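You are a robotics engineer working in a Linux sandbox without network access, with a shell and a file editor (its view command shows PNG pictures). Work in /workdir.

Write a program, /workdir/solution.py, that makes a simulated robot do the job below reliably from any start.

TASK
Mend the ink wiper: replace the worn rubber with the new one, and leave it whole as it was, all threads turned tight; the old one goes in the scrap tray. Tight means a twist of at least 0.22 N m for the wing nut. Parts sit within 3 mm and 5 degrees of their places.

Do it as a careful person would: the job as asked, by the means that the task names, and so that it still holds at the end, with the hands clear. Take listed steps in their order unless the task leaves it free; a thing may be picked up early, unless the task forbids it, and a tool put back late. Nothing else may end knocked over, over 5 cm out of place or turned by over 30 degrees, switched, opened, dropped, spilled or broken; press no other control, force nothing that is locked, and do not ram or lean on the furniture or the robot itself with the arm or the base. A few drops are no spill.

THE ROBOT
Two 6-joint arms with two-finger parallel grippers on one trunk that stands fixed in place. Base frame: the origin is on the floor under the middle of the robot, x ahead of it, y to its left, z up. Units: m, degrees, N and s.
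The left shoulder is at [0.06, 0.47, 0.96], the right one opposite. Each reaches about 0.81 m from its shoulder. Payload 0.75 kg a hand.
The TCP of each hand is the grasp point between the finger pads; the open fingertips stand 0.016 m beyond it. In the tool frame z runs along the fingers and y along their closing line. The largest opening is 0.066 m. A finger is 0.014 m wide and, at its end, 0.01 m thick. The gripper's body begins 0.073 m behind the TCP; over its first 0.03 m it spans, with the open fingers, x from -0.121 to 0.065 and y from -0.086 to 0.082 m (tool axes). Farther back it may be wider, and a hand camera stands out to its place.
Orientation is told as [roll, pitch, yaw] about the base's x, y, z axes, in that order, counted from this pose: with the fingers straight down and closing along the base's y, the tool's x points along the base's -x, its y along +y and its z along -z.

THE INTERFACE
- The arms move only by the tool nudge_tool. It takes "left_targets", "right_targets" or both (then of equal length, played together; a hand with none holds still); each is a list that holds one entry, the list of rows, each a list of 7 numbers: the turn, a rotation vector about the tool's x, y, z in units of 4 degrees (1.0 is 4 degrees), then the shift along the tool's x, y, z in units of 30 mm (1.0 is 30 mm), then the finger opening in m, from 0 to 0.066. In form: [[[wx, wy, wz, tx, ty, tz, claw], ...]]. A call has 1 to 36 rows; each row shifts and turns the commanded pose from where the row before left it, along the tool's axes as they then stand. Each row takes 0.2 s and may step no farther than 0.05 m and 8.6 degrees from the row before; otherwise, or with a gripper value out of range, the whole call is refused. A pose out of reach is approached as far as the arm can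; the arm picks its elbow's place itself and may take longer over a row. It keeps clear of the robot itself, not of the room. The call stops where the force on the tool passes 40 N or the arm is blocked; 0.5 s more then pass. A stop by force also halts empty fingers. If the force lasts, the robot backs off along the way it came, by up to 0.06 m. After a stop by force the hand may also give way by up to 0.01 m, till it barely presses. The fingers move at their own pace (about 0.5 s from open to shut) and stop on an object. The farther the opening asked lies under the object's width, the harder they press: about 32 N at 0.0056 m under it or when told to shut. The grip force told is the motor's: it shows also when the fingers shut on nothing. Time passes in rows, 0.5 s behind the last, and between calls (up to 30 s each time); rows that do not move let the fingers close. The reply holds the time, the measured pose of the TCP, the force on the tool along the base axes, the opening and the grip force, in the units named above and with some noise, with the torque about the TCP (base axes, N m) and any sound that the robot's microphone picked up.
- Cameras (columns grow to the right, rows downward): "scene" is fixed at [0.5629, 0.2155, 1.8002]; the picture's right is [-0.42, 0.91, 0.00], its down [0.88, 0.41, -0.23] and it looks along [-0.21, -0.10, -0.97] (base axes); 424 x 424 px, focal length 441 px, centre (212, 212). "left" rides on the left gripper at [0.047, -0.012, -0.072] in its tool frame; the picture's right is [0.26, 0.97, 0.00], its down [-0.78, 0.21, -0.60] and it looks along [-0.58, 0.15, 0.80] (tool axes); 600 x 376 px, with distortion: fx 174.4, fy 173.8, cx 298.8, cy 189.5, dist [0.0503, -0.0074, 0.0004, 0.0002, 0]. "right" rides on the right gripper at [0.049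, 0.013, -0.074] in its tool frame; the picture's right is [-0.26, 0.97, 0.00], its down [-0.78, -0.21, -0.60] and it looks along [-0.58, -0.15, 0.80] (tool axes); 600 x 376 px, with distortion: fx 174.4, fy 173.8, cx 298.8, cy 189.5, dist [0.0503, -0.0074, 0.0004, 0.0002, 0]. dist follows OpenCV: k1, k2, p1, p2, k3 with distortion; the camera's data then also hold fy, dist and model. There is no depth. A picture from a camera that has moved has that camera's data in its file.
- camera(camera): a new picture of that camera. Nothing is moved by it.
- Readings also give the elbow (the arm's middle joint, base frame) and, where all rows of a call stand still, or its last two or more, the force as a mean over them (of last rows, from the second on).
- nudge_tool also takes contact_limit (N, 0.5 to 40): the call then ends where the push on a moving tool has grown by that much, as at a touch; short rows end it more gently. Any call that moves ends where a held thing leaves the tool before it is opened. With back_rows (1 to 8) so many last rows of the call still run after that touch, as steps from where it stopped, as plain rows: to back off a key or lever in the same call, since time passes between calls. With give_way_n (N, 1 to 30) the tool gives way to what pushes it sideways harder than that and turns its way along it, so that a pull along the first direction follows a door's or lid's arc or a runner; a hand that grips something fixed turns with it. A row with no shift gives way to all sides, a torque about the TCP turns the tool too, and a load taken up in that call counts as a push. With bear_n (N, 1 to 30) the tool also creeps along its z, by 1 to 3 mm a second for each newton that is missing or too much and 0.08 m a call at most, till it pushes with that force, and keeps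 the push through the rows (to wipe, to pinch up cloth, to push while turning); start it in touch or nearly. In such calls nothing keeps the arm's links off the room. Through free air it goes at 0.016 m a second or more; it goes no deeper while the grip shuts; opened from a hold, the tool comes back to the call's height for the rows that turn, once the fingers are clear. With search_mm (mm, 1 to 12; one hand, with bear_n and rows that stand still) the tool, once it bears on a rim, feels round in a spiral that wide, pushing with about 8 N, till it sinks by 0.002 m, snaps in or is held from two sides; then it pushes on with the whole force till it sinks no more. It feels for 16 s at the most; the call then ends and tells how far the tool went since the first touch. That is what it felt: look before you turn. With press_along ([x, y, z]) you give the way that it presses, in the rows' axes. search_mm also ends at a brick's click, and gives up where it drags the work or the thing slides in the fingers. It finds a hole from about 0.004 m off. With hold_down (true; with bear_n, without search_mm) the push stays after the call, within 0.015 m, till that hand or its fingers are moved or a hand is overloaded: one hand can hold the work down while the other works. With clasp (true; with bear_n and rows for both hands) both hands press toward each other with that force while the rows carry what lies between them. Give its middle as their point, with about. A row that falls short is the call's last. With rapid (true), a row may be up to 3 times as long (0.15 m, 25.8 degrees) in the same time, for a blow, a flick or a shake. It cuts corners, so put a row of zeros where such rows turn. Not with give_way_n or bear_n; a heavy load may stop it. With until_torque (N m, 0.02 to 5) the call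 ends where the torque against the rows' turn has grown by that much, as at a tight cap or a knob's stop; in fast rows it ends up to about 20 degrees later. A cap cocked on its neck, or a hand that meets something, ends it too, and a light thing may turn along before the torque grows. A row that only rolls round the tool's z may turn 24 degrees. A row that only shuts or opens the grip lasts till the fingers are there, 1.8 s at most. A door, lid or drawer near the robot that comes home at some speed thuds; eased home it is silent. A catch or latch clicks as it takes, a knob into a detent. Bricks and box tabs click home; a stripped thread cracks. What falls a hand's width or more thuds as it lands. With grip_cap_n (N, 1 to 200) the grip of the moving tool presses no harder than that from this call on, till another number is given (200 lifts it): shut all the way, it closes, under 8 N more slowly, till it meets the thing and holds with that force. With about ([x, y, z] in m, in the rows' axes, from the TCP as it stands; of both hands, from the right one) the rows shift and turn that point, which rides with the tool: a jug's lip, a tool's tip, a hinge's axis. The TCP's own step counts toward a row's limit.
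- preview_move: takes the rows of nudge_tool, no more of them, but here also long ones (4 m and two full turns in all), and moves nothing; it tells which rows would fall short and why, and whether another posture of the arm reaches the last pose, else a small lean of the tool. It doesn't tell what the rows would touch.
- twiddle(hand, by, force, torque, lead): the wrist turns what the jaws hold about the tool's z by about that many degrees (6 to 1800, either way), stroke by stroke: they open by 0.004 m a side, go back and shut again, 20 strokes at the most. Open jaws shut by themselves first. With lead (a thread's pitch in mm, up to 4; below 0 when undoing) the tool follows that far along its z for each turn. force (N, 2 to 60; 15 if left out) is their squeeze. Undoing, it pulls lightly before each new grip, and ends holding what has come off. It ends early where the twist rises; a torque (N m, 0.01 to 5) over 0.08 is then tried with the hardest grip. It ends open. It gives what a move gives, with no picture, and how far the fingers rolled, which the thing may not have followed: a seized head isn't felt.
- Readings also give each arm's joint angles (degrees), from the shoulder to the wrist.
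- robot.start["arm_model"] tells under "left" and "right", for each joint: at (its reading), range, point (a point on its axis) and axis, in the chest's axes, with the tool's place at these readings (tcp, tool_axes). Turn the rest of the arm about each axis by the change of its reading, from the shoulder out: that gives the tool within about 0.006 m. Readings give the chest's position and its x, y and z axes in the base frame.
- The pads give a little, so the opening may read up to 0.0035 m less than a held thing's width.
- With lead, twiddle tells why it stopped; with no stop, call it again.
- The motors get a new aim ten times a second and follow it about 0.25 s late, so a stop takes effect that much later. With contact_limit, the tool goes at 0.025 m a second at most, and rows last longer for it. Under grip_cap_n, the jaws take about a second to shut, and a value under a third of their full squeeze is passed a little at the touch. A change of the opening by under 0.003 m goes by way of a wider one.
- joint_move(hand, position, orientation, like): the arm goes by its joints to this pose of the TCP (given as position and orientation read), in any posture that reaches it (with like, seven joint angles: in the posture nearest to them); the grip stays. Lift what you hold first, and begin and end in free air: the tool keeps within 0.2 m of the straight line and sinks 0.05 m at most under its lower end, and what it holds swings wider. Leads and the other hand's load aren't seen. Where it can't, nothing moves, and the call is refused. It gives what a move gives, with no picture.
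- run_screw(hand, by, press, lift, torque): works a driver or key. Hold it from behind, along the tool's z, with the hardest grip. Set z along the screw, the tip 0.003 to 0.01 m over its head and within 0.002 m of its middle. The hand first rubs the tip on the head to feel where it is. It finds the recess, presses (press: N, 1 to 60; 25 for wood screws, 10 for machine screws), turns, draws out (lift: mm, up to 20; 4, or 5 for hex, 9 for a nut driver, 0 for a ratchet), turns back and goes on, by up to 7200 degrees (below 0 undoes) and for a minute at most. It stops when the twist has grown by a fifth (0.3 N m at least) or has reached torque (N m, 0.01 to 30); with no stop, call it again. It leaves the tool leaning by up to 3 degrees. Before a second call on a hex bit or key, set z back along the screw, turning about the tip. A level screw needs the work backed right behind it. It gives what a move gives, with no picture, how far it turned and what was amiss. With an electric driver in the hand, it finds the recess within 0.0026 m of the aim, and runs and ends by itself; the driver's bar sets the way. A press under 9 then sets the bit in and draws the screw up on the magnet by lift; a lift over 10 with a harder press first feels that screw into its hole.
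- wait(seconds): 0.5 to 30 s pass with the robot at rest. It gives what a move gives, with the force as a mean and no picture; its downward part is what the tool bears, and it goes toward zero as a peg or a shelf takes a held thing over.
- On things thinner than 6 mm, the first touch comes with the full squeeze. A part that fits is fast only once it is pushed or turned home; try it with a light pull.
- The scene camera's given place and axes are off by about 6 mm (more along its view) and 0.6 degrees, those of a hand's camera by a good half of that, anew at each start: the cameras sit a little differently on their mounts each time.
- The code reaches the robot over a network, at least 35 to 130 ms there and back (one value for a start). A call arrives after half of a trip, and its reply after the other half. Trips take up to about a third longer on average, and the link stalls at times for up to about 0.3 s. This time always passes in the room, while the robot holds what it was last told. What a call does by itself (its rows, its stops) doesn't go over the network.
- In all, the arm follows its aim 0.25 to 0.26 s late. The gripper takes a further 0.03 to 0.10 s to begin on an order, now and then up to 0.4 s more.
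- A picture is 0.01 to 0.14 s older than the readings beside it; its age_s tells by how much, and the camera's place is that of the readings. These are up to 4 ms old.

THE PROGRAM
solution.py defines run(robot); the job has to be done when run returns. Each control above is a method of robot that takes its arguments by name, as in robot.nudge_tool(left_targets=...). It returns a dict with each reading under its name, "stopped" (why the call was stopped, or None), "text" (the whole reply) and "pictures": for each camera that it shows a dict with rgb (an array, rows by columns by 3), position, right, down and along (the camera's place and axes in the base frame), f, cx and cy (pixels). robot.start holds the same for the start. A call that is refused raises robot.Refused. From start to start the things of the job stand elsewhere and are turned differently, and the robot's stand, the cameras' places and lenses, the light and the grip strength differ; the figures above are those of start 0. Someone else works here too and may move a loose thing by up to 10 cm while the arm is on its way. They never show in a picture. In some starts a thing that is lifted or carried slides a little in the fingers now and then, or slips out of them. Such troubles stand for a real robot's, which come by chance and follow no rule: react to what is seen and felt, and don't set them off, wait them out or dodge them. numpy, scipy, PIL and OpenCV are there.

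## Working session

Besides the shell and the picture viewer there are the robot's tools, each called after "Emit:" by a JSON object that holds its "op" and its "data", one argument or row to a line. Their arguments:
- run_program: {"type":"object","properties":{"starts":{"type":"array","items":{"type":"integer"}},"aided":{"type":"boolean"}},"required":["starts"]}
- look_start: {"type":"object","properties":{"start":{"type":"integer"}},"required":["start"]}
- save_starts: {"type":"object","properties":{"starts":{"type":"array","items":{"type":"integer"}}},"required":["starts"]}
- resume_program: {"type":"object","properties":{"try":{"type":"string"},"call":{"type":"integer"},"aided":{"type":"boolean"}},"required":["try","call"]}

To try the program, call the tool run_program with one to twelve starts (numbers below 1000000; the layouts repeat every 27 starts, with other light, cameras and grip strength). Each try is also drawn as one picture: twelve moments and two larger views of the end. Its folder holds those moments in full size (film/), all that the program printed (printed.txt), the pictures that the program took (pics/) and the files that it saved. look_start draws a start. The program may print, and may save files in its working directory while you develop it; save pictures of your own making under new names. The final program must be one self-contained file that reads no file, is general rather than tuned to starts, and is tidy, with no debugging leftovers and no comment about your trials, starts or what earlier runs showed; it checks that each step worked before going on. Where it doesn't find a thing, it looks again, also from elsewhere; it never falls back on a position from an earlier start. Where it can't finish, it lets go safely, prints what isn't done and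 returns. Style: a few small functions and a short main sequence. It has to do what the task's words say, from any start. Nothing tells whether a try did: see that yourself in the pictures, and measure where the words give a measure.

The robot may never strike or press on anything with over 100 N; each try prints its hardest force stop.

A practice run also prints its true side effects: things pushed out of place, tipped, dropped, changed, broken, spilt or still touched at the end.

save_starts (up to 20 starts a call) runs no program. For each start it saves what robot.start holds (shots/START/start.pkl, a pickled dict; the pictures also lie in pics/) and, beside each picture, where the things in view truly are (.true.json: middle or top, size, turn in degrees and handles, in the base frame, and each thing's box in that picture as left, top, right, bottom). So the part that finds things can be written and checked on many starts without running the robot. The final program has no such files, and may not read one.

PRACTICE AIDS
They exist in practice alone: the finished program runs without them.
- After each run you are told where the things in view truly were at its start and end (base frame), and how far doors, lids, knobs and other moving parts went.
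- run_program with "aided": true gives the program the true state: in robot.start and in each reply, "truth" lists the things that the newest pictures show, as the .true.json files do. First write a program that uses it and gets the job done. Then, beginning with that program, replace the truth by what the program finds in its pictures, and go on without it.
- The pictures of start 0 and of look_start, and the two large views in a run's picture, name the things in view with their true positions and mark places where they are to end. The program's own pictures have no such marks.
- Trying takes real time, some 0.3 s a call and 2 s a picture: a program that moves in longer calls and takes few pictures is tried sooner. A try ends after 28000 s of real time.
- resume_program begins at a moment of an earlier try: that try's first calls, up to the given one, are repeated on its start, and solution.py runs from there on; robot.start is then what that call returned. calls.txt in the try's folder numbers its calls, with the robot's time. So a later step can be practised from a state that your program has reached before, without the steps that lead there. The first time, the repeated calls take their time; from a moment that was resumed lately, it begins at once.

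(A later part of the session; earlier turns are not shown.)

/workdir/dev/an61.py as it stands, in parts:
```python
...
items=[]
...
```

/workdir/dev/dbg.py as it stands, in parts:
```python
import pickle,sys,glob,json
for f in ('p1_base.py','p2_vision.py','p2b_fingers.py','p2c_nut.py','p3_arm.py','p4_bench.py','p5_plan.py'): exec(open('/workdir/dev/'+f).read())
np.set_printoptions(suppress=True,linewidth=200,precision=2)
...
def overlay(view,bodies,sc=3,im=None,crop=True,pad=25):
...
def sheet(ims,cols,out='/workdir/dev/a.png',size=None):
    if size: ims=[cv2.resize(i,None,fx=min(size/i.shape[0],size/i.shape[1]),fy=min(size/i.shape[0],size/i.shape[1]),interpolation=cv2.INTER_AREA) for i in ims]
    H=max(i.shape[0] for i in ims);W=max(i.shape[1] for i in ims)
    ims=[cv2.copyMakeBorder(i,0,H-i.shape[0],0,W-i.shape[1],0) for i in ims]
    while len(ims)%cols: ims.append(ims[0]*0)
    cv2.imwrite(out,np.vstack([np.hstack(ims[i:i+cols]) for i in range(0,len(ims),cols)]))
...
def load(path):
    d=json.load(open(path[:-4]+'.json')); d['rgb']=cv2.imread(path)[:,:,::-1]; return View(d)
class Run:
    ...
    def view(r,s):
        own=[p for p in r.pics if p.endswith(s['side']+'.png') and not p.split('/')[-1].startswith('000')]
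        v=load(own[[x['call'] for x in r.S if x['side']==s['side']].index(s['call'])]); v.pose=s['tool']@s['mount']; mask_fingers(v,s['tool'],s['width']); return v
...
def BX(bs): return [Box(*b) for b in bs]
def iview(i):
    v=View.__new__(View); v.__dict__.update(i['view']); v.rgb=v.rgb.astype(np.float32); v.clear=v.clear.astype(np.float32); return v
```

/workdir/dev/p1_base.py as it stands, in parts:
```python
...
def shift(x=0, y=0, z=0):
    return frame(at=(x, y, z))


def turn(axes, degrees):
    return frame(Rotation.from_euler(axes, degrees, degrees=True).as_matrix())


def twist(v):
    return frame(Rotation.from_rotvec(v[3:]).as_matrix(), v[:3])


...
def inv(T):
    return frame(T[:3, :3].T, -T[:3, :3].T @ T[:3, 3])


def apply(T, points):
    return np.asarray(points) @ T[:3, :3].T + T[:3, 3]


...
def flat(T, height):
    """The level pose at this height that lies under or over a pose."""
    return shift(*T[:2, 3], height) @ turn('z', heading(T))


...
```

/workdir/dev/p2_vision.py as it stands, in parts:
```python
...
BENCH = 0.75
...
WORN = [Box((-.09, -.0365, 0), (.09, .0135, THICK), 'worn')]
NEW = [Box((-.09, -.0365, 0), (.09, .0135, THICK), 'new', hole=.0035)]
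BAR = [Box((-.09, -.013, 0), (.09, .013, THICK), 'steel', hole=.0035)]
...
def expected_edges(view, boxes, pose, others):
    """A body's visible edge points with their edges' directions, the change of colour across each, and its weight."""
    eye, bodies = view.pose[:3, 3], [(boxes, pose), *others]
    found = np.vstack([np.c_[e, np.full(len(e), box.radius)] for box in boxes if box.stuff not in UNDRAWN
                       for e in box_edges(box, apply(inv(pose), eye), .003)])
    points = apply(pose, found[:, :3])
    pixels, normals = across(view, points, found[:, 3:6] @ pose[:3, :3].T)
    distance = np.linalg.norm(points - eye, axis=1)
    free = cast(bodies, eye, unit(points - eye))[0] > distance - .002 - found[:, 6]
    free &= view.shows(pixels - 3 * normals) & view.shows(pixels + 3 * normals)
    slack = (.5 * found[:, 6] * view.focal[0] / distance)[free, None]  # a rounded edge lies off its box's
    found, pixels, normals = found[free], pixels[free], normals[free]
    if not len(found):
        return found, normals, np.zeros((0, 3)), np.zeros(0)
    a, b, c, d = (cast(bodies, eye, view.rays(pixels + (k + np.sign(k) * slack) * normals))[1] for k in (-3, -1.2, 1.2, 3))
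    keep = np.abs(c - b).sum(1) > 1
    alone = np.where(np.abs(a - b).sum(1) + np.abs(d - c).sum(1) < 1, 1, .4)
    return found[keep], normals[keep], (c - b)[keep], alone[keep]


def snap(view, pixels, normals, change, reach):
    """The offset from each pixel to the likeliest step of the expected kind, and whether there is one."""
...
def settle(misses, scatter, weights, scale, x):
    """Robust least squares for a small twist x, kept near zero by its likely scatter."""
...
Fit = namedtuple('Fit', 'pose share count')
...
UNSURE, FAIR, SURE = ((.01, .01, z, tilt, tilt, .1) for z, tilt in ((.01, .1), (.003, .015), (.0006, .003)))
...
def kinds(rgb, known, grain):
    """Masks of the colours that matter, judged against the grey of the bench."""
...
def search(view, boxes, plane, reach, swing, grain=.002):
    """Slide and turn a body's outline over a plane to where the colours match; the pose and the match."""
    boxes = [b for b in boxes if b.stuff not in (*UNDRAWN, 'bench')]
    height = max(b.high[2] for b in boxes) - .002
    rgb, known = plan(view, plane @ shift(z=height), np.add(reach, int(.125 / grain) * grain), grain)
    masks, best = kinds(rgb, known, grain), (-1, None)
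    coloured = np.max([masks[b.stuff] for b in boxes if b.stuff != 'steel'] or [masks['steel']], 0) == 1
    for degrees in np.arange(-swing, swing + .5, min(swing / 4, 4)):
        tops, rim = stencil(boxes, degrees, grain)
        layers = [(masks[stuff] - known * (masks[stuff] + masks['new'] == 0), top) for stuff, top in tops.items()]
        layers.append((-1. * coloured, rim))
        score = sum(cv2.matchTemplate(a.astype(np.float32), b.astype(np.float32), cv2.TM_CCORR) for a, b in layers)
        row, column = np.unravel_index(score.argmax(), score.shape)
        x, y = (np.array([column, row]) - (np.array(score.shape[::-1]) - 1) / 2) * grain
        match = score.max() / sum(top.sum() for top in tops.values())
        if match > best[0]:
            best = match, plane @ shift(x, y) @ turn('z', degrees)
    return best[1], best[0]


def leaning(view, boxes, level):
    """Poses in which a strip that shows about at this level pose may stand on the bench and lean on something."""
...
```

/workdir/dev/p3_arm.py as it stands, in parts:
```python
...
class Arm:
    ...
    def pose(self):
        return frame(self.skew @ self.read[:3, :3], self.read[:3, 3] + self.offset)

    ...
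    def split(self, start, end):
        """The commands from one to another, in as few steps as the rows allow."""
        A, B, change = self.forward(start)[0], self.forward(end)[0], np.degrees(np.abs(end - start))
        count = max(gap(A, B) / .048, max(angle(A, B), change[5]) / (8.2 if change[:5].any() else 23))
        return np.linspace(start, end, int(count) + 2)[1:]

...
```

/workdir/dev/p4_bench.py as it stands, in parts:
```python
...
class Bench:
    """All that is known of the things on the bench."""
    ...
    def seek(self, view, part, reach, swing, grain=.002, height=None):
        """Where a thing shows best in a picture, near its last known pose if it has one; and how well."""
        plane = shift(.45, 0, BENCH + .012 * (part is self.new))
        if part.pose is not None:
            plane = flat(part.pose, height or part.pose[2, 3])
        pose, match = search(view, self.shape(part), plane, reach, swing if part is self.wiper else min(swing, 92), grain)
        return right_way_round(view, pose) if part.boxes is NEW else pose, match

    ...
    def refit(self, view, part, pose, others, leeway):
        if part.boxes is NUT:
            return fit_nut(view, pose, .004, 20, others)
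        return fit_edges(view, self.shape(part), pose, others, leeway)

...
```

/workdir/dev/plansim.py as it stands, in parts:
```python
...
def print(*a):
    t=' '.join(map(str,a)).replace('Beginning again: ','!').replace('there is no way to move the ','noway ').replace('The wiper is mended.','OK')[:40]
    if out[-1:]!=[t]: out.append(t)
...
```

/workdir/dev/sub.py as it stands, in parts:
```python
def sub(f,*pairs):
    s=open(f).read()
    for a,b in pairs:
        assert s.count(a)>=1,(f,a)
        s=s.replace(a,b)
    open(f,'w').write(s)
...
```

```bash
cd /workdir/dev; cat z_log.py; cat sub.py; cat show.py; ls /workdir/runs | tail -40; df -h /workdir | tail -1
```

```text
# ---- development logging (not part of the final program)
import pickle, functools, time as _time, traceback
np.set_printoptions(suppress=True,linewidth=220,precision=1)
LOG=open('log.txt','w'); DEPTH=[0]; J=[None]; SHOTS=[]; SENDS=[]; CALLS=[0]; TRUTH={}; LAST=[None]; CLOCK=[0]
def six(T): return np.r_[T[:3,3]*1000,np.degrees(rotvec(T))].round(1)
def log(*a): LOG.write(f'{CLOCK[0]:4.0f} c{CALLS[0]:<4d}'+' '*DEPTH[0]+' '.join(map(str,a))+'\n'); LOG.flush()
def nm(x): return x.side if isinstance(x,Arm) else x.name+('' if x.boxes is not NUT else str(int(x.seat[0,3]>0))) if isinstance(x,Part) else f'g{x.cost:.1f}' if isinstance(x,Grip) else str(x) if isinstance(x,(int,float,bool)) else getattr(x,'__name__','')
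def tpose(t):
    dy={'wiper handle':None,'worn rubber':.0115,'new rubber':.0115}.get(t['name'],0)
    return shift(*t['centre'])@turn('z',t['yaw'])@shift(y=dy or 0)
def trs(*names): return ' '.join(f"{t['name'].split()[0]}{(np.array(t['centre'])*1000).round(1)}y{t.get('yaw')}t{t.get('tilt')}" for n in names for t in TRUTH.get(n,[]))
class Spy:
    def __init__(s,r): s.r=r; s.start=SAVED['start'] if RESUME else r.start; s.Refused=r.Refused
    def __getattr__(s,k):
        f=getattr(s.r,k)
        def g(**kw):
            CALLS[0]+=1; rep=f(**kw); LAST[0]=rep; CLOCK[0]=rep.get('t',CLOCK[0])
            if rep.get('truth'):
                for n in {t['name'] for t in rep['truth']}: TRUTH[n]=[t for t in rep['truth'] if t['name']==n]
            if rep.get('stopped'): log('STOP',rep['stopped'][:110])
            for l in rep.get('text','').split('\n'):
                if 'sound' in l or 'heard' in l: log('SOUND',l[:100])
            return rep
        return g
def traced(cls,name,after=None,before=True):
    f=getattr(cls,name)
    @functools.wraps(f)
    def g(self,*a,**k):
        if before: log(name,*[nm(x) for x in a]); DEPTH[0]+=1
        try: r=f(self,*a,**k)
        except Trouble as e:
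            if not getattr(e,'told',0): log('TROUBLE',e); e.told=1
            raise
        finally: DEPTH[0]-=before
        if after: log(name,'->',after(self,r,*a))
        return r
    setattr(cls,name,g)
for n in 'survey take lay seat examine unscrew start_nut run_down tighten approach free_hands'.split(): traced(Job,n)
_persist=Job.persist
def persist(self,step,part,cost=None):
    J[0]=self; STEP[0]+=1
    if RESUME and STEP[0]==1:
        for p,q in zip(self.bench.parts,SAVED['first']): p.pose=q
    if STEP[0]==2: FIRST.extend(p.pose for p in self.bench.parts)
    if RESUME and STEP[0]<SAVED['step']: return
    if RESUME and STEP[0]==SAVED['step']:
        for p,d in zip(self.bench.parts,SAVED['parts']): p.__dict__.update(d)
        for a,d in zip(self.arms,SAVED['arms']): a.__dict__.update(d)
        self.bench.edge=SAVED['edge']; CALLS[0]=SAVED['call']
    pickle.dump(dict(step=STEP[0],call=CALLS[0],edge=self.bench.edge,first=FIRST,start={k:v for k,v in self.robot.start.items() if k!='truth'},parts=[{k:getattr(p,k) for k in('pose','seat','mounted','lost')} for p in self.bench.parts],arms=[{k:getattr(a,k) for k in('skew','offset','bias','mount','adrift','command','opening','q','read','width')} for a in self.arms]),open(f'state{CALLS[0]}.pkl','wb'))
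    log('=====',step.__name__,nm(part)); return _persist(self,step,part,cost)
Job.persist=persist
STEP=[0]; FIRST=[]; SAVED=pickle.load(open(RESUME,'rb')) if RESUME else None
def plain(x): return [plain(y) for y in x] if isinstance(x,(list,tuple)) else {k:plain(v) for k,v in x.items()} if isinstance(x,dict) else x
FIT=[None]
_fe,_fn=fit_edges,fit_nut
def fit_edges(*a,**k): f=_fe(*a,**k); FIT.append(f); return f
def fit_nut(*a,**k): f=_fn(*a,**k); FIT.append(f); return f
def best():
    fs=[f for f in FIT if f]; FIT.clear()
    if not fs: return ''
    f=max(fs,key=lambda f:f.share*f.count); return f's{f.share:.2f} n{f.count:.0f} k{len(fs)}'
_locate=Bench.locate
def locate(self,view,part,others,*a):
    FIT.clear(); SHOTS[-1]['fits'].append(('locate',part.name,self.shape(part),part.pose,others,view.pose))
    f=_locate(self,view,part,others,*a); p=f.pose; k=len(FIT); FIT.clear()
    SHOTS[-1]['found'].append((self.shape(part),p,view.pose)); log('locate',nm(part),six(inv(part.pose)@p),f's{f.share:.2f} n{f.count:.0f} k{k}',*([six(p)[[0,1,2,5]],trs(part.name)] if part is not self.wiper else [])); return f
Bench.locate=locate
_regard=Job.regard
def regard(self,arm,view):
    FIT.clear(); h=arm.hold; SHOTS[-1]['fits'].append(('regard',arm.held.name,self.bench.shape(arm.held),arm.pose@h,self.others(arm,arm.held),view.pose))
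    try: _regard(self,arm,view)
    finally:
        SHOTS[-1]['found'].append((self.bench.shape(arm.held),arm.pose@arm.hold,view.pose))
        log('regard',six(inv(h)@arm.hold),best(),'rel',six(inv(self.bench.wiper.pose)@arm.pose@arm.hold),'true',rel(arm.held))
Job.regard=regard
def rel(part):
    if 'wiper handle' not in TRUTH or part.name not in TRUTH: return ''
    w=TRUTH['wiper handle'][0]; W=shift(*w['centre'][:2],BENCH)@turn('z',w['yaw'])@shift(y=-.02375)
    return ' '.join(f"{six(inv(W)@tpose(t))[[0,1,2,5]]}t{t['tilt']}" for t in TRUTH[part.name])
traced(Job,'size_up',lambda s,r,arm,nut,*d: f'{six(nut.seat)[[2,5]]} fit z {(FIT[-1].pose[2,3]-BENCH)*1000:.1f} s{FIT[-1].share:.2f} true {rel(nut)}',False)
traced(Job,'wind',lambda s,r,arm,nut,*a: f'{r} roll {arm.roll:.0f} z {nut.seat[2,3]*1000:.1f} w{arm.width*1000:.1f} T{arm.reply[arm.side+"_torque"][2]} F{arm.reply[arm.side+"_wrist_force"]}',False)
traced(Job,'close_on',lambda s,r,arm,*a: f'w{arm.width*1000:.1f}',False) if 0 else None
traced(Job,'comes_off',lambda s,r,arm,nut: f'{r} {six(inv(s.bench.wiper.pose)@nut.pose)} true {rel(nut)}',False)
traced(Bench,'relate',lambda s,r,v,p: f'{p.mounted} {six(inv(s.wiper.pose)@p.pose)} true {rel(p)}',False)
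traced(Job,'perch',lambda s,r,arm,stud: f'{r} hold {six(inv(arm.hold))}',False)
traced(Job,'let_go',lambda s,r,arm: '',False)
_let=Job.let_go
def let_go(self,arm):
    log('release lead',round(arm.roll-np.degrees(arm.command[5]),2),'T',arm.reply[arm.side+'_torque'][2],'F',arm.reply[arm.side+'_wrist_force'],'w',arm.width); _let.__wrapped__(self,arm)
Job.let_go=let_go
_close=Job.close_on
def close_on(self,arm,part,width):
    try: _close(self,arm,part,width)
    finally:
        if not (part.boxes is NUT and part.mounted and width>.01 and arm.held): log('closed',f'w{arm.width*1000:.1f}',six(inv(self.bench.place(part))@arm.pose)[:3])
Job.close_on=close_on
_creep=Arm.creep
def creep(self,target,pace=.003):
    z=self.pose[2,3]; r=_creep(self,target,pace); log('creep',f'{(z-BENCH)*1000:.1f}>{(self.pose[2,3]-BENCH)*1000:.1f} of {(target[2,3]-BENCH)*1000:.1f}','TOUCH' if r else '',(self.miss(target)*(1000,1000,57)).round(1),f'tilt{np.degrees(np.arccos(min(1,self.pose[:3,2]@target[:3,2]))):.1f} b{np.degrees(self.bias[1:3]).round(2).tolist()}'); return r
Arm.creep=creep
_look=Arm.look
def look(self):
    v=_look(self); SHOTS.append(dict(call=CALLS[0],side=self.side,tool=self.pose,mount=self.mount,width=self.width,fits=[],found=[],truth=LAST[0].get('truth'))); return v
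Arm.look=look
_fm=find_mount
def find_mount(shots,told):
    m,s=_fm(shots,told); log('mount',six(inv(told)@m),round(s,2)); return m,s
traced(Job,'true_up',lambda s,r,w: ' '.join(f'{six(frame(a.skew,a.offset))}' for a in s.arms)+f' board {six(s.bench.board.pose)[[0,1,5]]} {trs("spares board")} edge {s.bench.edge:.3f}',False)
_wl=wiper_leg
def wiper_leg(bench,arms,cost):
    r=_wl(bench,arms,cost)
    if r: log('wiper_leg',nm(r.arm),nm(r.grip),six(inv(bench.wiper.pose)@r.goal))
    return r
_nl=next_leg
def next_leg(bench,arms,part,park=False,*a):
    if a: log('tight spots')
    r=_nl(bench,arms,part,park,*a); log('leg',nm(r.arm),nm(r.grip),six(r.goal)[[0,1,2,5]],r.last); return r
_upd=Bench.update
def update(self,view,parts):
    old=[p.pose for p in parts]; m=_upd(self,view,parts)
    for p,o in zip(parts,old):
        if p.pose is not o: log('update',nm(p),six(p.pose)[[0,1,2,5]],trs(p.name))
    if m: log('missing',*map(nm,m))
    return m
Bench.update=update
_send=Arm.send
def send(self,commands,opening=None,**o):
    r=_send(self,commands,opening,**o); import sys
    SENDS.append(dict(call=CALLS[0],t=CLOCK[0],by=sys._getframe(1).f_code.co_name,side=self.side,command=self.command,q=self.q,J=self.forward(self.q)[1],F=self.reply[self.side+'_wrist_force'],T=self.reply[self.side+'_torque'],load=self.load,sag=self.sag(self.q),bias=self.bias.copy(),z=self.pose[2,3],held=self.held.name if self.held else ''))
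    if DETAIL and self.pose[2,3]<BENCH+.065 and J[0]:
        import sys; w=TRUTH['wiper handle'][0]
        log('  .',sys._getframe(1).f_code.co_name,((self.pose[:3,3]-(0,0,BENCH))*1000).round(1),'lean',(self.pose[:2,2]*57.3).round(1),f'r{self.roll:.0f} w{self.width*1000:.0f} lead',np.degrees(self.command-self.q).round(2).tolist(),'F',self.reply[self.side+'_wrist_force'],'W',(np.array(w['centre'])*1000).round(1),w['yaw'],w['tilt'])
    return r
Arm.send=send
_run=run
def run(robot):
    t=_time.time()
    try: _run(Spy(robot))
    except KeyboardInterrupt: pass
    except Exception: log(traceback.format_exc()[-900:]); print('crashed')
    log('END real',round(_time.time()-t)); pickle.dump(plain(SHOTS),open('shots.pkl','wb')); pickle.dump(SENDS,open('sends.pkl','wb'))
def sub(f,*pairs):
    s=open(f).read()
    for a,b in pairs:
        assert s.count(a)>=1,(f,a)
        s=s.replace(a,b)
    open(f,'w').write(s)
def between(f,a,b,new):
    s=open(f).read(); i=s.index(a); j=s.index(b,i) if b else len(s)
    open(f,'w').write(s[:i]+new+s[j:])
exec(open('/workdir/dev/dbg.py').read())
run=sys.argv[1]; S=pickle.load(open(f'/workdir/runs/{run}/shots.pkl','rb')); ims=[]
pics=sorted(glob.glob(f'/workdir/runs/{run}/pics/*_*.png'),key=lambda p:int(p.split('/')[-1].split('_')[0]))
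def B(bs): return [Box(*b) for b in bs]
def getview(s):
    own=[p for p in pics if p.endswith(s['side']+'.png') and not p.split('/')[-1].startswith('000')]
    v=load(own[[x['call'] for x in S if x['side']==s['side']].index(s['call'])]); v.pose=s['tool']@s['mount']; mask_fingers(v,s['tool'],s['width']); return v
if __name__=='__main__' and len(sys.argv)>2:
  for c in map(int,sys.argv[2:]):
    s=[x for x in S if x['call']==c][0]; v=getview(s); im=cv2.resize(np.clip(v.rgb[:,:,::-1],0,255).astype(np.uint8),None,fx=2,fy=2,interpolation=cv2.INTER_CUBIC)
    for k,(kind,name,boxes,guess,others,vp) in enumerate(s['fits']):
        v.pose=vp; pose=s['found'][k][1] if k<len(s['found']) else guess; boxes=B(boxes); others=[(B(b),p) for b,p in others]
        if name=='wing nut':
            o=nut_outline(v,pose,np.zeros(2),im.shape[:2],2); cv2.drawContours(im,cv2.findContours(o,1,1)[0],-1,(0,255,0),1); continue
        P,n,ch,al=expected_edges(v,boxes,pose,others)
        P=P[:,:3]
        if not len(P): continue
        uv=v.pixels(apply(pose,P)); off,met=snap(v,uv,n,ch,2)
        for q,m,o in zip(uv,met,off): cv2.circle(im,tuple(np.round(((q+.5)*2-.5)*16).astype(int)),20,(255,0,0) if m and abs(o)<1 else (0,0,255) if m else (255,0,255),-1,cv2.LINE_AA,4)
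    im=im[100:,200:1000].copy(); cv2.putText(im,str(c),(5,25),0,.8,(0,255,255),2); ims.append(im)
  sheet(ims,2 if len(ims)>1 else 1)
027_start38
027_start39
027_start45
027_start49
028_start32
028_start33
028_start34
028_start38
028_start39
028_start40
028_start46
028_start49
029_start55
029_start57
029_start58
029_start64
029_start68
029_start70
029_start71
029_start74
029_start75
029_start77
029_start78
029_start79
030_start57
030_start75
030_start78
030_start79
031_start107
031_start81
031_start83
031_start86
031_start87
031_start88
031_start89
031_start90
031_start92
031_start93
031_start96
031_start99
/dev/vda        252G  4.7G   77G   6% /
```

```bash
cd /workdir/dev; cat an61.py | head -40; echo ------; cat an62.py | head -40; python - <<'E'
exec(open('dbg.py').read())
I=pickle.load(open('strips.pkl','rb')); print(len(I)); i=I[0]; print({k:type(v) for k,v in i.items()}); print(i['truth'])
import collections; print(collections.Counter((i['name'], 0 if not i['truth'] else int(i['truth']['tilt']>5) if isinstance(i['truth'],dict) else 'l') for i in I))
E
```

```text
exec(open('/workdir/dev/dbg.py').read())
items=[]
for run in sorted(glob.glob('/workdir/runs/03[01]_*')+glob.glob('/workdir/runs/028_*')):
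    R=Run(run)
    for s in R.S:
        for k,(kind,name,boxes,guess,others,vp) in enumerate(s['fits']):
            if kind=='locate' and name in('clamp bar','new rubber','worn rubber'):
                t=[x for x in s['truth'] if x['name']==name]; w=[x for x in s['truth'] if x['name']=='wiper handle']
                if t and k<len(s['found']) or t and '028' in run:
                    v=R.view(s); v.pose=vp; v.rgb=v.rgb.astype(np.uint8); v.clear=v.clear.astype(np.uint8)
                    items.append(dict(run=run[-12:],call=s['call'],name=name,guess=guess,others=others,view=v.__dict__,truth=t[0],found=s['found'][k][1] if k<len(s['found']) else None,tool=s['tool']))
pickle.dump(items,open('strips.pkl','wb')); print(len(items))
for name in('clamp bar','new rubber','worn rubber'):
    e=[(abs(np.degrees(np.arccos(min(1,i['found'][2,2])))-i['truth']['tilt'])) for i in items if i['name']==name and i['found'] is not None and '028' not in i['run']]
    print(name,len(e),np.percentile(e,[50,90,99,100]))
print(sorted([(i['truth']['tilt'],i['run'][-7:],i['name'][0]) for i in items if i['truth']['tilt']>12])[::3])
------
exec(open('/workdir/dev/dbg.py').read())
I=pickle.load(open('strips.pkl','rb')); ims=[]; seen={}
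for i in I:
    t=i['truth']['tilt']; key=(i['run'],t//8)
    if 19<t<170 and seen.get(key,0)<(3 if t>50 else 1):
        seen[key]=seen.get(key,0)+1
        v=iview(i); c=v.pixels(np.array(i['truth']['centre'])); x,y=int(np.clip(c[0],150,450)),int(np.clip(c[1],110,266))
        im=cv2.resize(v.rgb[y-110:y+110,x-150:x+150,::-1].astype(np.uint8),None,fx=1.25,fy=1.25); cv2.putText(im,f"{i['run'][-2:]} c{i['call']} t{t}",(5,20),0,.6,(0,255,255),2); ims.append(im)
print(len(ims)); sheet(ims[:25],5)
496
{'run': <class 'str'>, 'call': <class 'int'>, 'name': <class 'str'>, 'guess': <class 'numpy.ndarray'>, 'others': <class 'list'>, 'view': <class 'dict'>, 'truth': <class 'dict'>, 'found': <class 'numpy.ndarray'>, 'tool': <class 'numpy.ndarray'>}
{'name': 'clamp bar', 'centre': [0.562, 0.252, 0.772], 'size': [0.18, 0.026, 0.008], 'yaw': -110.0, 'tilt': 0, 'foot_top_z': [0.768, 0.776]}
Counter({('worn rubber', 1): 132, ('clamp bar', 0): 128, ('new rubber', 0): 105, ('worn rubber', 0): 69, ('new rubber', 1): 48, ('clamp bar', 1): 14})
```

```bash
cd /workdir/dev; cat > an63.py <<'E'
exec(open('/workdir/dev/dbg.py').read())
from multiprocessing import Pool
I=pickle.load(open('strips.pkl','rb'))
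def one(n):
    i=I[n]; b=Bench(); part={'clamp bar':b.bar,'new rubber':b.new,'worn rubber':b.worn}[i['name']]; part.mounted=False; part.pose=i['guess']
    v=iview(i); others=[(BX(x),p) for x,p in i['others']]; out=[]
    for h,height in enumerate([part.pose[2,3],BENCH,BENCH+.008,BENCH+.018]):
        found=b.seek(v,part,.025,12,.025/70+.0016,height)[0]
        gs=[('prev',part.pose)]*(h==0)+[('flat',found),('t16',found@turn('x',16)),('t16',found@turn('x',-16))]
        if h==3: gs+=[('lean',g) for g in leaning(v,part.boxes,found)]
        for k,g in gs:
            f=b.refit(v,part,g,others,UNSURE); out.append((h,k,f.pose,f.share,f.count))
    return out
with Pool(2) as p: R=p.map(one,range(len(I)))
pickle.dump(R,open('fits.pkl','wb'))
E
time OMP_NUM_THREADS=1 python an63.py
```

```text
multiprocessing.pool.RemoteTraceback: 
"""
Traceback (most recent call last):
  File "/workdir/dev/an63.py", line 12, in one
    f=b.refit(v,part,g,others,UNSURE); out.append((h,k,f.pose,f.share,f.count))
  File "<string>", line 144, in refit
  File "<string>", line 190, in fit_edges
ValueError: matmul: Input operand 0 does not have enough dimensions (has 0, gufunc core with signature (n?,k),(k,m?)->(n?,m?) requires 1)
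"""

The above exception was the direct cause of the following exception:

Traceback (most recent call last):
  File "/workdir/dev/an63.py", line 14, in <module>
    with Pool(2) as p: R=p.map(one,range(len(I)))
                         ~~~~~^^^^^^^^^^^^^^^^^^^
ValueError: matmul: Input operand 0 does not have enough dimensions (has 0, gufunc core with signature (n?,k),(k,m?)->(n?,m?) requires 1)

real	7m1.563s
user	13m8.145s
sys	0m0.461s
```

```bash
cd /workdir/dev; python - <<'E'
from sub import *
sub('p2_vision.py',("kinds(rgb, known, grain), (-1, None)","kinds(rgb, known, grain), (-np.inf, None)"))
E
time OMP_NUM_THREADS=1 python an63.py
```

```text
real	7m13.880s
user	14m15.593s
sys	0m0.592s
```

```bash
cd /workdir/dev; cat > an64.py <<'E'
exec(open('/workdir/dev/dbg.py').read())
I=pickle.load(open('strips.pkl','rb')); R=pickle.load(open('fits.pkl','rb'))
tilt=lambda P: np.degrees(np.arccos(min(1,abs(P[2,2]))))
def pick(r,score,plain=.88,early=2,prev=True):
    best=None
    for h in range(4):
        for (hh,k,P,s,n) in r:
            if hh!=h or n<=40 or (k=='prev' and not prev): continue
            if k in('t16','lean') and best and best[1]>early: continue
            if best is None or score(P,s,n)>score(*best): best=(P,s,n)
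        if best and best[1]>plain: break
    return best
rules={'now':dict(score=lambda P,s,n:s*n),
 'early.93':dict(score=lambda P,s,n:s*n,early=.93),
 'early.88':dict(score=lambda P,s,n:s*n,early=.88),
 'pen.3':dict(score=lambda P,s,n:s*n*(1-.003*min(tilt(P),20))),
 'pen.6':dict(score=lambda P,s,n:s*n*(1-.006*min(tilt(P),20))),
 'pen1':dict(score=lambda P,s,n:s*n*(1-.01*min(tilt(P),20))),
 'share':dict(score=lambda P,s,n:s*s*n*(1-.006*min(tilt(P),20))),
 'share3':dict(score=lambda P,s,n:s**3*n*(1-.01*min(tilt(P),20))),
 'noprev':dict(score=lambda P,s,n:s*n*(1-.006*min(tilt(P),20)),prev=False),
}
for nm,k in rules.items():
    out=f'{nm:9s}'
    for name in('clamp bar','new rubber','worn rubber'):
      for lo,hi in((0,3),(3,30)):
        e=[]
        for i,r in zip(I,R):
            if i['name']==name and lo<=i['truth']['tilt']<hi:
                b=pick(r,**k)
                if b and b[1]>.5: e.append(abs(tilt(b[0])-i['truth']['tilt']))
        out+=f' | {name[0]}{lo} n{len(e)} '+(str(np.percentile(e,[50,90,100]).round(1)) if e else '')
    print(out)
E
python an64.py
```

```text
now       | c0 n128 [ 2.6  7.2 13.1] | c3 n5 [ 5.  16.2 19.8] | n0 n72 [1.8 3.7 6.4] | n3 n69 [1.3 4.2 5.6] | w0 n58 [1.6 3.8 4.4] | w3 n36 [1.2 2.6 5. ]
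early.93  | c0 n128 [ 2.3  6.5 13.1] | c3 n5 [ 5.  16.2 19.8] | n0 n72 [1.8 3.5 6.4] | n3 n69 [1.4 4.1 4.3] | w0 n58 [1.5 3.7 4.9] | w3 n36 [1.2 3.1 5.8]
early.88  | c0 n128 [ 2.3  6.5 12.1] | c3 n5 [ 0.7 13.9 19.8] | n0 n72 [1.8 3.9 6.4] | n3 n69 [1.4 4.2 6.3] | w0 n58 [1.6 3.9 7.3] | w3 n36 [1.2 3.1 5.8]
pen.3     | c0 n128 [ 2.4  7.2 13.1] | c3 n5 [ 4.6 16.2 19.8] | n0 n72 [1.5 3.2 6.4] | n3 n69 [1.5 4.  5.6] | w0 n58 [1.5 3.8 4.4] | w3 n36 [1.2 2.6 5. ]
pen.6     | c0 n128 [ 2.4  6.6 13.1] | c3 n5 [ 4.6 16.2 19.8] | n0 n72 [1.5 3.2 5.8] | n3 n69 [1.5 4.  5.6] | w0 n58 [1.4 3.8 4.4] | w3 n36 [1.2 2.6 5.8]
pen1      | c0 n128 [ 2.3  6.5 13.1] | c3 n5 [ 4.6 11.  11.1] | n0 n72 [1.4 3.1 5.8] | n3 n69 [1.6 4.  9.8] | w0 n58 [1.4 3.8 4.4] | w3 n36 [1.1 2.6 5.8]
share     | c0 n128 [ 2.4  6.6 13.1] | c3 n5 [ 4.6 16.2 19.8] | n0 n72 [1.4 3.2 6.4] | n3 n69 [1.5 4.  5.6] | w0 n58 [1.5 3.8 4.4] | w3 n36 [1.2 2.6 5. ]
share3    | c0 n128 [ 2.4  6.6 13.1] | c3 n5 [ 3.6  8.3 10.8] | n0 n72 [1.4 3.2 6.4] | n3 n69 [1.5 4.  5.6] | w0 n58 [1.5 3.8 4.4] | w3 n36 [1.2 2.6 5. ]
noprev    | c0 n128 [ 2.3  7.  13.1] | c3 n5 [ 4.6 16.2 19.8] | n0 n72 [ 1.5  3.2 11.2] | n3 n69 [1.5 4.  5.7] | w0 n58 [1.4 3.8 4.8] | w3 n36 [1.2 2.9 7.6]
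```

```bash
cd /workdir/dev; cat > an65.py <<'E'
exec(open('/workdir/dev/an64.py').read().split('rules=')[0])
L=[]
for n,(i,r) in enumerate(zip(I,R)):
    if i['name']=='clamp bar' and i['truth']['tilt']<3:
        b=pick(r,lambda P,s,n:s*n*(1-.01*min(tilt(P),20)))
        if b and b[1]>.5:
            P=b[0]; eye=apply(inv(flat(P,P[2,3])),i['view']['pose'][:3,3])*1000
            e=Rotation.from_matrix((inv(flat(P,0))@P)[:3,:3]).as_euler('xyz',degrees=True)
            L.append((tilt(P),n,i['run'][-7:],i['call'],e[:2].round(1),eye.round(),round(b[1],2),b[2],round((P[2,3]+.004-i['truth']['centre'][2])*1000,1),P))
L.sort(key=lambda x:-x[0])
for l in L[:24]: print(*l[1:-1])
ims=[]
for l in L[:9]:
    i=I[l[1]]; ims.append(overlay(iview(i),[(BAR,l[-1])],3))
sheet(ims,3,size=560)
E
python an65.py
```

```text
296 start79 483 [13.1 -1.4] [-36. -53. 183.] 0.96 220 -1.6
285 start78 483 [12.3 -1.3] [ 49. -51. 185.] 0.96 241 -2.0
341 start83 718 [-12.   -1.8] [-101.   56.  186.] 0.99 260 -2.5
302 start79 626 [12. -1.] [-37. -51. 183.] 0.97 216 -1.1
49 start33 856 [-10.1   0.3] [-54.  45. 184.] 0.97 236 -0.7
291 start78 619 [10.  -1.1] [ 52. -47. 182.] 0.99 245 -0.6
34 start33 479 [-8.9 -0.5] [-54.  44. 184.] 1.0 247 -1.1
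456 start96 671 [-7.1 -0. ] [ 68.  39. 188.] 1.0 247 -2.9
448 start96 647 [-7.1 -0.1] [ 68.  40. 189.] 1.0 247 -3.1
444 start96 635 [-7. -0.] [ 68.  39. 190.] 1.0 247 -2.8
454 start96 665 [-6.8 -0.2] [ 66.  39. 191.] 1.0 247 -2.9
452 start96 659 [-6.7 -0.2] [ 67.  38. 191.] 1.0 247 -2.9
303 start79 629 [ 6.4 -1.2] [-49. -29. 145.] 1.0 147 -0.5
458 start96 677 [-6.5 -0.2] [ 65.  38. 190.] 1.0 247 -2.6
450 start96 653 [-6.5 -0.1] [ 67.  38. 190.] 1.0 247 -2.8
462 start96 703 [-6.1 -0.3] [ 66.  38. 189.] 1.0 247 -2.6
292 start78 622 [ 5.2 -3.1] [-58. -27. 145.] 1.0 189 -0.7
304 start79 631 [ 5.9 -1. ] [-48. -25. 109.] 0.94 199 -0.6
446 start96 641 [-5.8 -0. ] [ 67.  37. 189.] 1.0 247 -2.8
340 start83 715 [5.7 0.3] [-140.    1.  146.] 0.91 251 1.7
460 start96 697 [-5.6 -0. ] [ 71.  38. 191.] 1.0 246 -3.0
51 start33 860 [5.3 1.4] [ 55. -23. 111.] 0.97 212 0.0
436 start96 502 [-5.3 -0.4] [ 67.  36. 191.] 1.0 247 -2.5
342 start83 721 [-5.1  0.2] [-84.  -1. 126.] 1.0 203 1.9
```

View /workdir/dev/a.png

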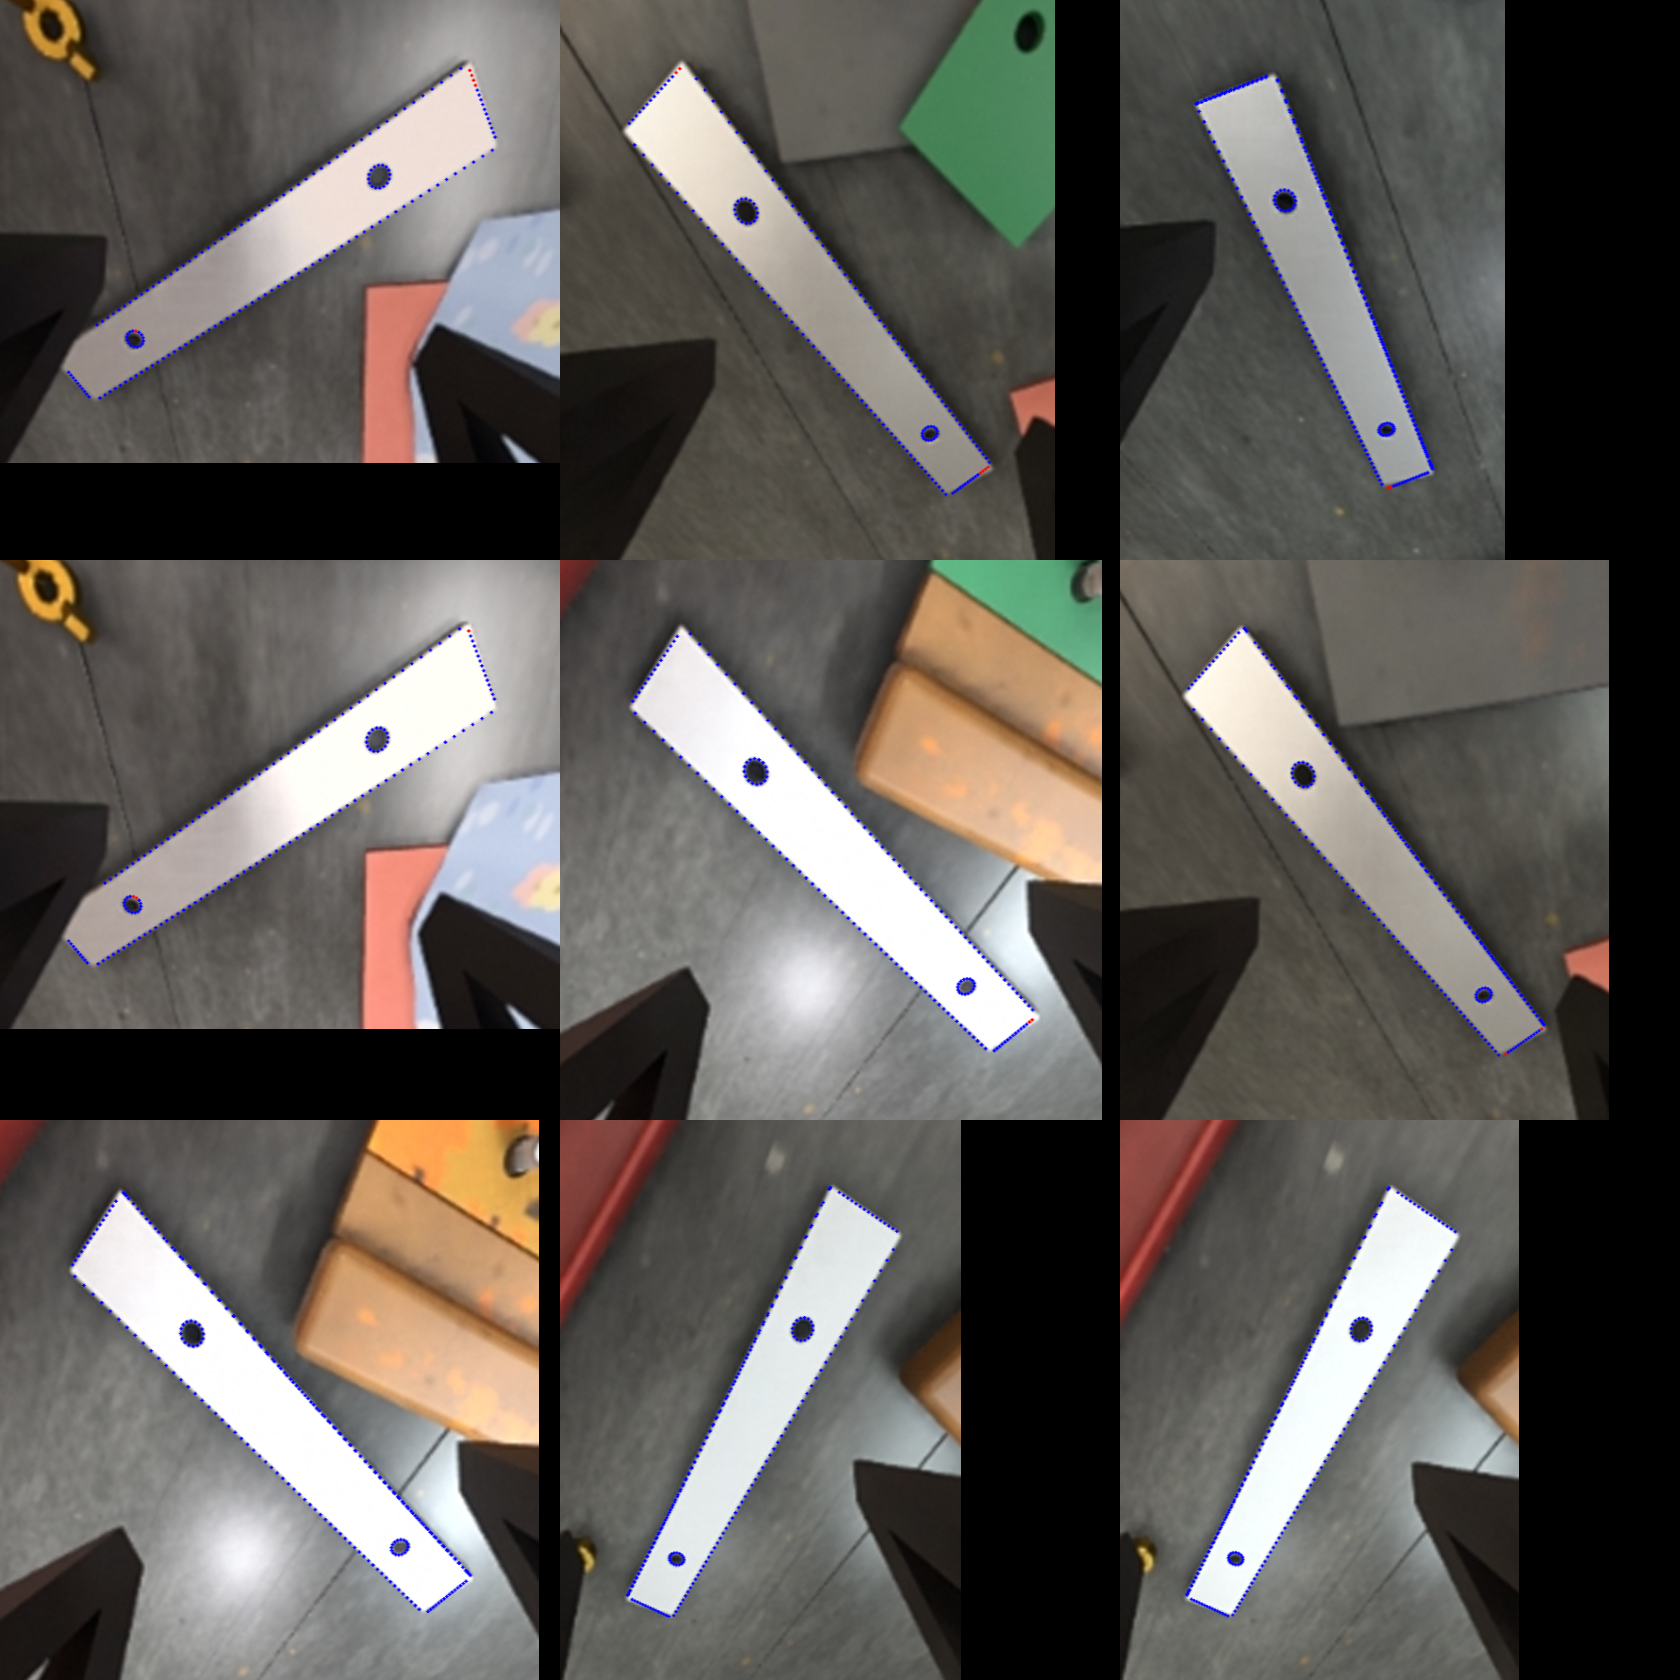

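```bash
cd /workdir/dev; python - <<'E'
from sub import *
sub('p2_vision.py',("keep = np.abs(c - b).sum(1) > 1\n","keep = np.abs(c - b).sum(1) > 40\n"))
E
cp fits.pkl fits0.pkl
cat > an66.py <<'E'
exec(open('/workdir/dev/an63.py').read().split('with Pool')[0])
R=pickle.load(open('fits.pkl','rb')); idx=[n for n,i in enumerate(I) if i['name']=='clamp bar']
with Pool(2) as p: 
    for n,r in zip(idx,p.map(one,idx)): R[n]=r
pickle.dump(R,open('fits.pkl','wb'))
E
time OMP_NUM_THREADS=1 python an66.py; python an64.py | cut -c1-70
```

```text
now       | c0 n128 [ 2.6  7.2 12.1] | c3 n5 [ 5.  16.2 19.8] | n0 n72
early.93  | c0 n128 [ 2.4  6.6 12.1] | c3 n5 [0.7 3.4 5. ] | n0 n72 [1
early.88  | c0 n128 [ 2.4  6.6 12.1] | c3 n5 [0.7 3.4 5. ] | n0 n72 [1
pen.3     | c0 n128 [ 2.3  7.2 11.4] | c3 n5 [ 4.6 16.2 19.8] | n0 n72
pen.6     | c0 n128 [ 2.2  6.  11.4] | c3 n5 [ 4.6 16.2 19.8] | n0 n72
pen1      | c0 n128 [ 2.2  6.  11.4] | c3 n5 [ 3.6  8.3 10.8] | n0 n72
share     | c0 n128 [ 2.3  6.  11.4] | c3 n5 [ 3.6  8.3 10.8] | n0 n72
share3    | c0 n128 [ 2.3  6.  11.4] | c3 n5 [1.3 4.2 4.6] | n0 n72 [1
noprev    | c0 n128 [ 2.2  6.1 21.9] | c3 n5 [ 4.6 16.2 19.8] | n0 n72
real	1m58.328s
user	3m51.503s
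sys	0m0.520s
```

```bash
cd /workdir/dev; cat > an67.py <<'E'
exec(open('/workdir/dev/dbg.py').read())
I=pickle.load(open('strips.pkl','rb')); R=pickle.load(open('fits.pkl','rb'))
def fit7(view, boxes, guess, others, scatter, sb):
    x = np.zeros(7); scatter=(*scatter,sb)
    for reach in (8, 8, 6, 4, 3, 2, 2):
        edges, normals, change, alone = expected_edges(view, boxes, guess @ twist(x[:6]), others)
        points, lengthwise = edges[:, :3], edges[:, 3] == 1
        if len(points) < 12: return Fit(guess, 0, 0),0
        pixels = view.pixels(apply(guess @ twist(x[:6]), points))
        offset, met = snap(view, pixels, normals, change, reach)
        pixels += normals * offset[:, None]; sg=np.sign(change.sum(1))
        x, miss = settle(lambda v: ((view.pixels(apply(guess @ twist(v[:6]), points)) - pixels) * normals).sum(1)-v[6]*sg, scatter, met * alone, reach / 2.5, x)
    good = met & (np.abs(miss) < 1)
    shares = [np.average(good[kind], weights=alone[kind]) if kind.sum() > 5 else .3 for kind in (lengthwise, ~lengthwise)]
    return Fit(guess @ twist(x[:6]), np.mean(shares), int(good.sum())),x[6]
tilt=lambda P: np.degrees(np.arccos(min(1,abs(P[2,2]))))
for name,boxes in(('clamp bar',BAR),('new rubber',NEW),('worn rubber',WORN)):
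  idx=[n for n,i in enumerate(I) if i['name']==name and i['truth']['tilt']<3][::2]
  for sb,sc in((1e-4,UNSURE),(.3,UNSURE),(1e-4,(.01,.01,.01,.02,.1,.1)),(.3,(.01,.01,.01,.02,.1,.1))):
    e=[];bl=[];sh=[]
    for n in idx:
        i=I[n]; h,k,P,s,c=max([r for r in R[n] if r[1] in('flat','prev')],key=lambda r:r[3]*r[4])
        if s<.6: continue
        g=flat(P@shift(z=.008),(P@shift(z=.008))[2,3])@shift(z=-.008)
        f,b=fit7(iview(i),boxes,g,[(BX(x),p) for x,p in i['others']],sc,sb); e.append(tilt(f.pose)); bl.append(b); sh.append(f.share)
    print(name,sb,sc[3],len(e),np.percentile(e,[50,90,100]),'bloom',np.percentile(bl,[5,50,95]),'share',np.percentile(sh,[5,50]))
E
time python an67.py
```

```text
clamp bar 0.0001 0.1 64 [ 1.54  5.63 12.05] bloom [-0.  0.  0.] share [0.95 1.  ]
clamp bar 0.3 0.1 64 [ 1.33  5.61 11.62] bloom [-0.16  0.04  0.2 ] share [0.97 1.  ]
clamp bar 0.0001 0.02 64 [1.12 2.05 3.66] bloom [-0.  0.  0.] share [0.95 1.  ]
clamp bar 0.3 0.02 64 [0.96 1.91 3.61] bloom [-0.08  0.07  0.22] share [0.95 1.  ]
new rubber 0.0001 0.1 36 [1.89 4.49 6.14] bloom [-0. -0.  0.] share [0.91 1.  ]
new rubber 0.3 0.1 36 [1.93 4.48 5.97] bloom [-0.16 -0.02  0.15] share [0.93 1.  ]
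new rubber 0.0001 0.02 36 [1.36 2.21 3.  ] bloom [-0. -0.  0.] share [0.93 1.  ]
new rubber 0.3 0.02 36 [1.23 2.28 2.96] bloom [-0.15 -0.03  0.1 ] share [0.93 1.  ]
worn rubber 0.0001 0.1 29 [1.67 2.94 4.45] bloom [-0.  0.  0.] share [0.87 0.95]
worn rubber 0.3 0.1 29 [1.54 2.8  3.26] bloom [-0.08  0.01  0.33] share [0.91 0.96]
worn rubber 0.0001 0.02 29 [0.96 1.93 3.09] bloom [-0.  0.  0.] share [0.86 0.96]
worn rubber 0.3 0.02 29 [1.08 2.02 2.85] bloom [-0.11  0.02  0.32] share [0.91 0.96]
real	0m29.789s
user	0m29.584s
sys	0m0.240s
```

```bash
cd /workdir/dev; cat > an68.py <<'E'
exec(open('/workdir/dev/dbg.py').read())
from multiprocessing import Pool
I=pickle.load(open('strips.pkl','rb'))
def one(n):
    i=I[n]; b=Bench(); part={'clamp bar':b.bar,'new rubber':b.new,'worn rubber':b.worn}[i['name']]; part.mounted=False; part.pose=i['guess']
    v=iview(i); others=[(BX(x),p) for x,p in i['others']]
    found=b.seek(v,part,.025,12,.025/70+.0016,part.pose[2,3])[0]
    f=b.refit(v,part,found,others,(.01,.01,.01,.02,.1,.1)); return f.pose,f.share,f.count
with Pool(2) as p: L=p.map(one,range(len(I)))
pickle.dump(L,open('level.pkl','wb'))
tilt=lambda P: np.degrees(np.arccos(min(1,abs(P[2,2]))))
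for name in('clamp bar','new rubber','worn rubber'):
    for lo,hi in((0,3),(3,6),(6,10),(10,15),(15,30),(30,91)):
        e=[(l[1],abs(tilt(l[0])-i['truth']['tilt'])) for i,l in zip(I,L) if i['name']==name and lo<=i['truth']['tilt']<hi]
        if e:
            e=np.array(e); print(name,lo,len(e),'share',np.percentile(e[:,0],[10,50,90,100]),'n>.9',(e[:,0]>.9).sum(),'n>.95',(e[:,0]>.95).sum(),'err>.9',np.sort(e[e[:,0]>.9,1])[-3:],'err>.95',np.sort(e[e[:,0]>.95,1])[-3:])
E
time OMP_NUM_THREADS=1 python an68.py
```

```text
clamp bar 0 128 share [0.95 1.   1.   1.  ] n>.9 121 n>.95 116 err>.9 [3.01 3.53 3.65] err>.95 [2.88 3.53 3.65]
clamp bar 6 5 share [0.98 1.   1.   1.  ] n>.9 5 n>.95 5 err>.9 [3.26 3.74 4.39] err>.95 [3.26 3.74 4.39]
clamp bar 30 9 share [0.12 0.18 0.23 0.33] n>.9 0 n>.95 0 err>.9 [] err>.95 []
new rubber 0 72 share [0.94 1.   1.   1.  ] n>.9 70 n>.95 63 err>.9 [2.83 2.99 3.  ] err>.95 [2.83 2.99 3.  ]
new rubber 3 33 share [0.94 0.99 0.99 1.  ] n>.9 31 n>.95 26 err>.9 [2.79 2.8  2.82] err>.95 [2.77 2.8  2.82]
new rubber 6 9 share [0.88 0.96 0.98 1.  ] n>.9 7 n>.95 5 err>.9 [2.78 2.93 2.99] err>.95 [1.62 2.78 2.99]
new rubber 10 9 share [0.72 0.77 0.89 0.93] n>.9 1 n>.95 0 err>.9 [10.27] err>.95 []
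new rubber 15 18 share [0.46 0.58 0.66 0.77] n>.9 0 n>.95 0 err>.9 [] err>.95 []
new rubber 30 9 share [0.36 0.43 0.53 0.56] n>.9 0 n>.95 0 err>.9 [] err>.95 []
worn rubber 0 58 share [0.83 0.96 0.97 0.99] n>.9 47 n>.95 38 err>.9 [2.7  2.8  2.84] err>.95 [2.7  2.8  2.84]
worn rubber 3 11 share [0.94 0.97 0.98 0.98] n>.9 11 n>.95 9 err>.9 [0.98 1.15 1.49] err>.95 [0.94 1.15 1.49]
worn rubber 6 8 share [0.58 0.67 0.98 0.98] n>.9 3 n>.95 3 err>.9 [3.77 3.91 4.88] err>.95 [3.77 3.91 4.88]
worn rubber 10 6 share [0.62 0.68 0.79 0.81] n>.9 0 n>.95 0 err>.9 [] err>.95 []
worn rubber 15 11 share [0.47 0.62 0.72 0.73] n>.9 0 n>.95 0 err>.9 [] err>.95 []
worn rubber 30 92 share [0.15 0.31 0.52 0.82] n>.9 0 n>.95 0 err>.9 [] err>.95 []
real	1m42.847s
user	3m23.199s
sys	0m0.346s
```

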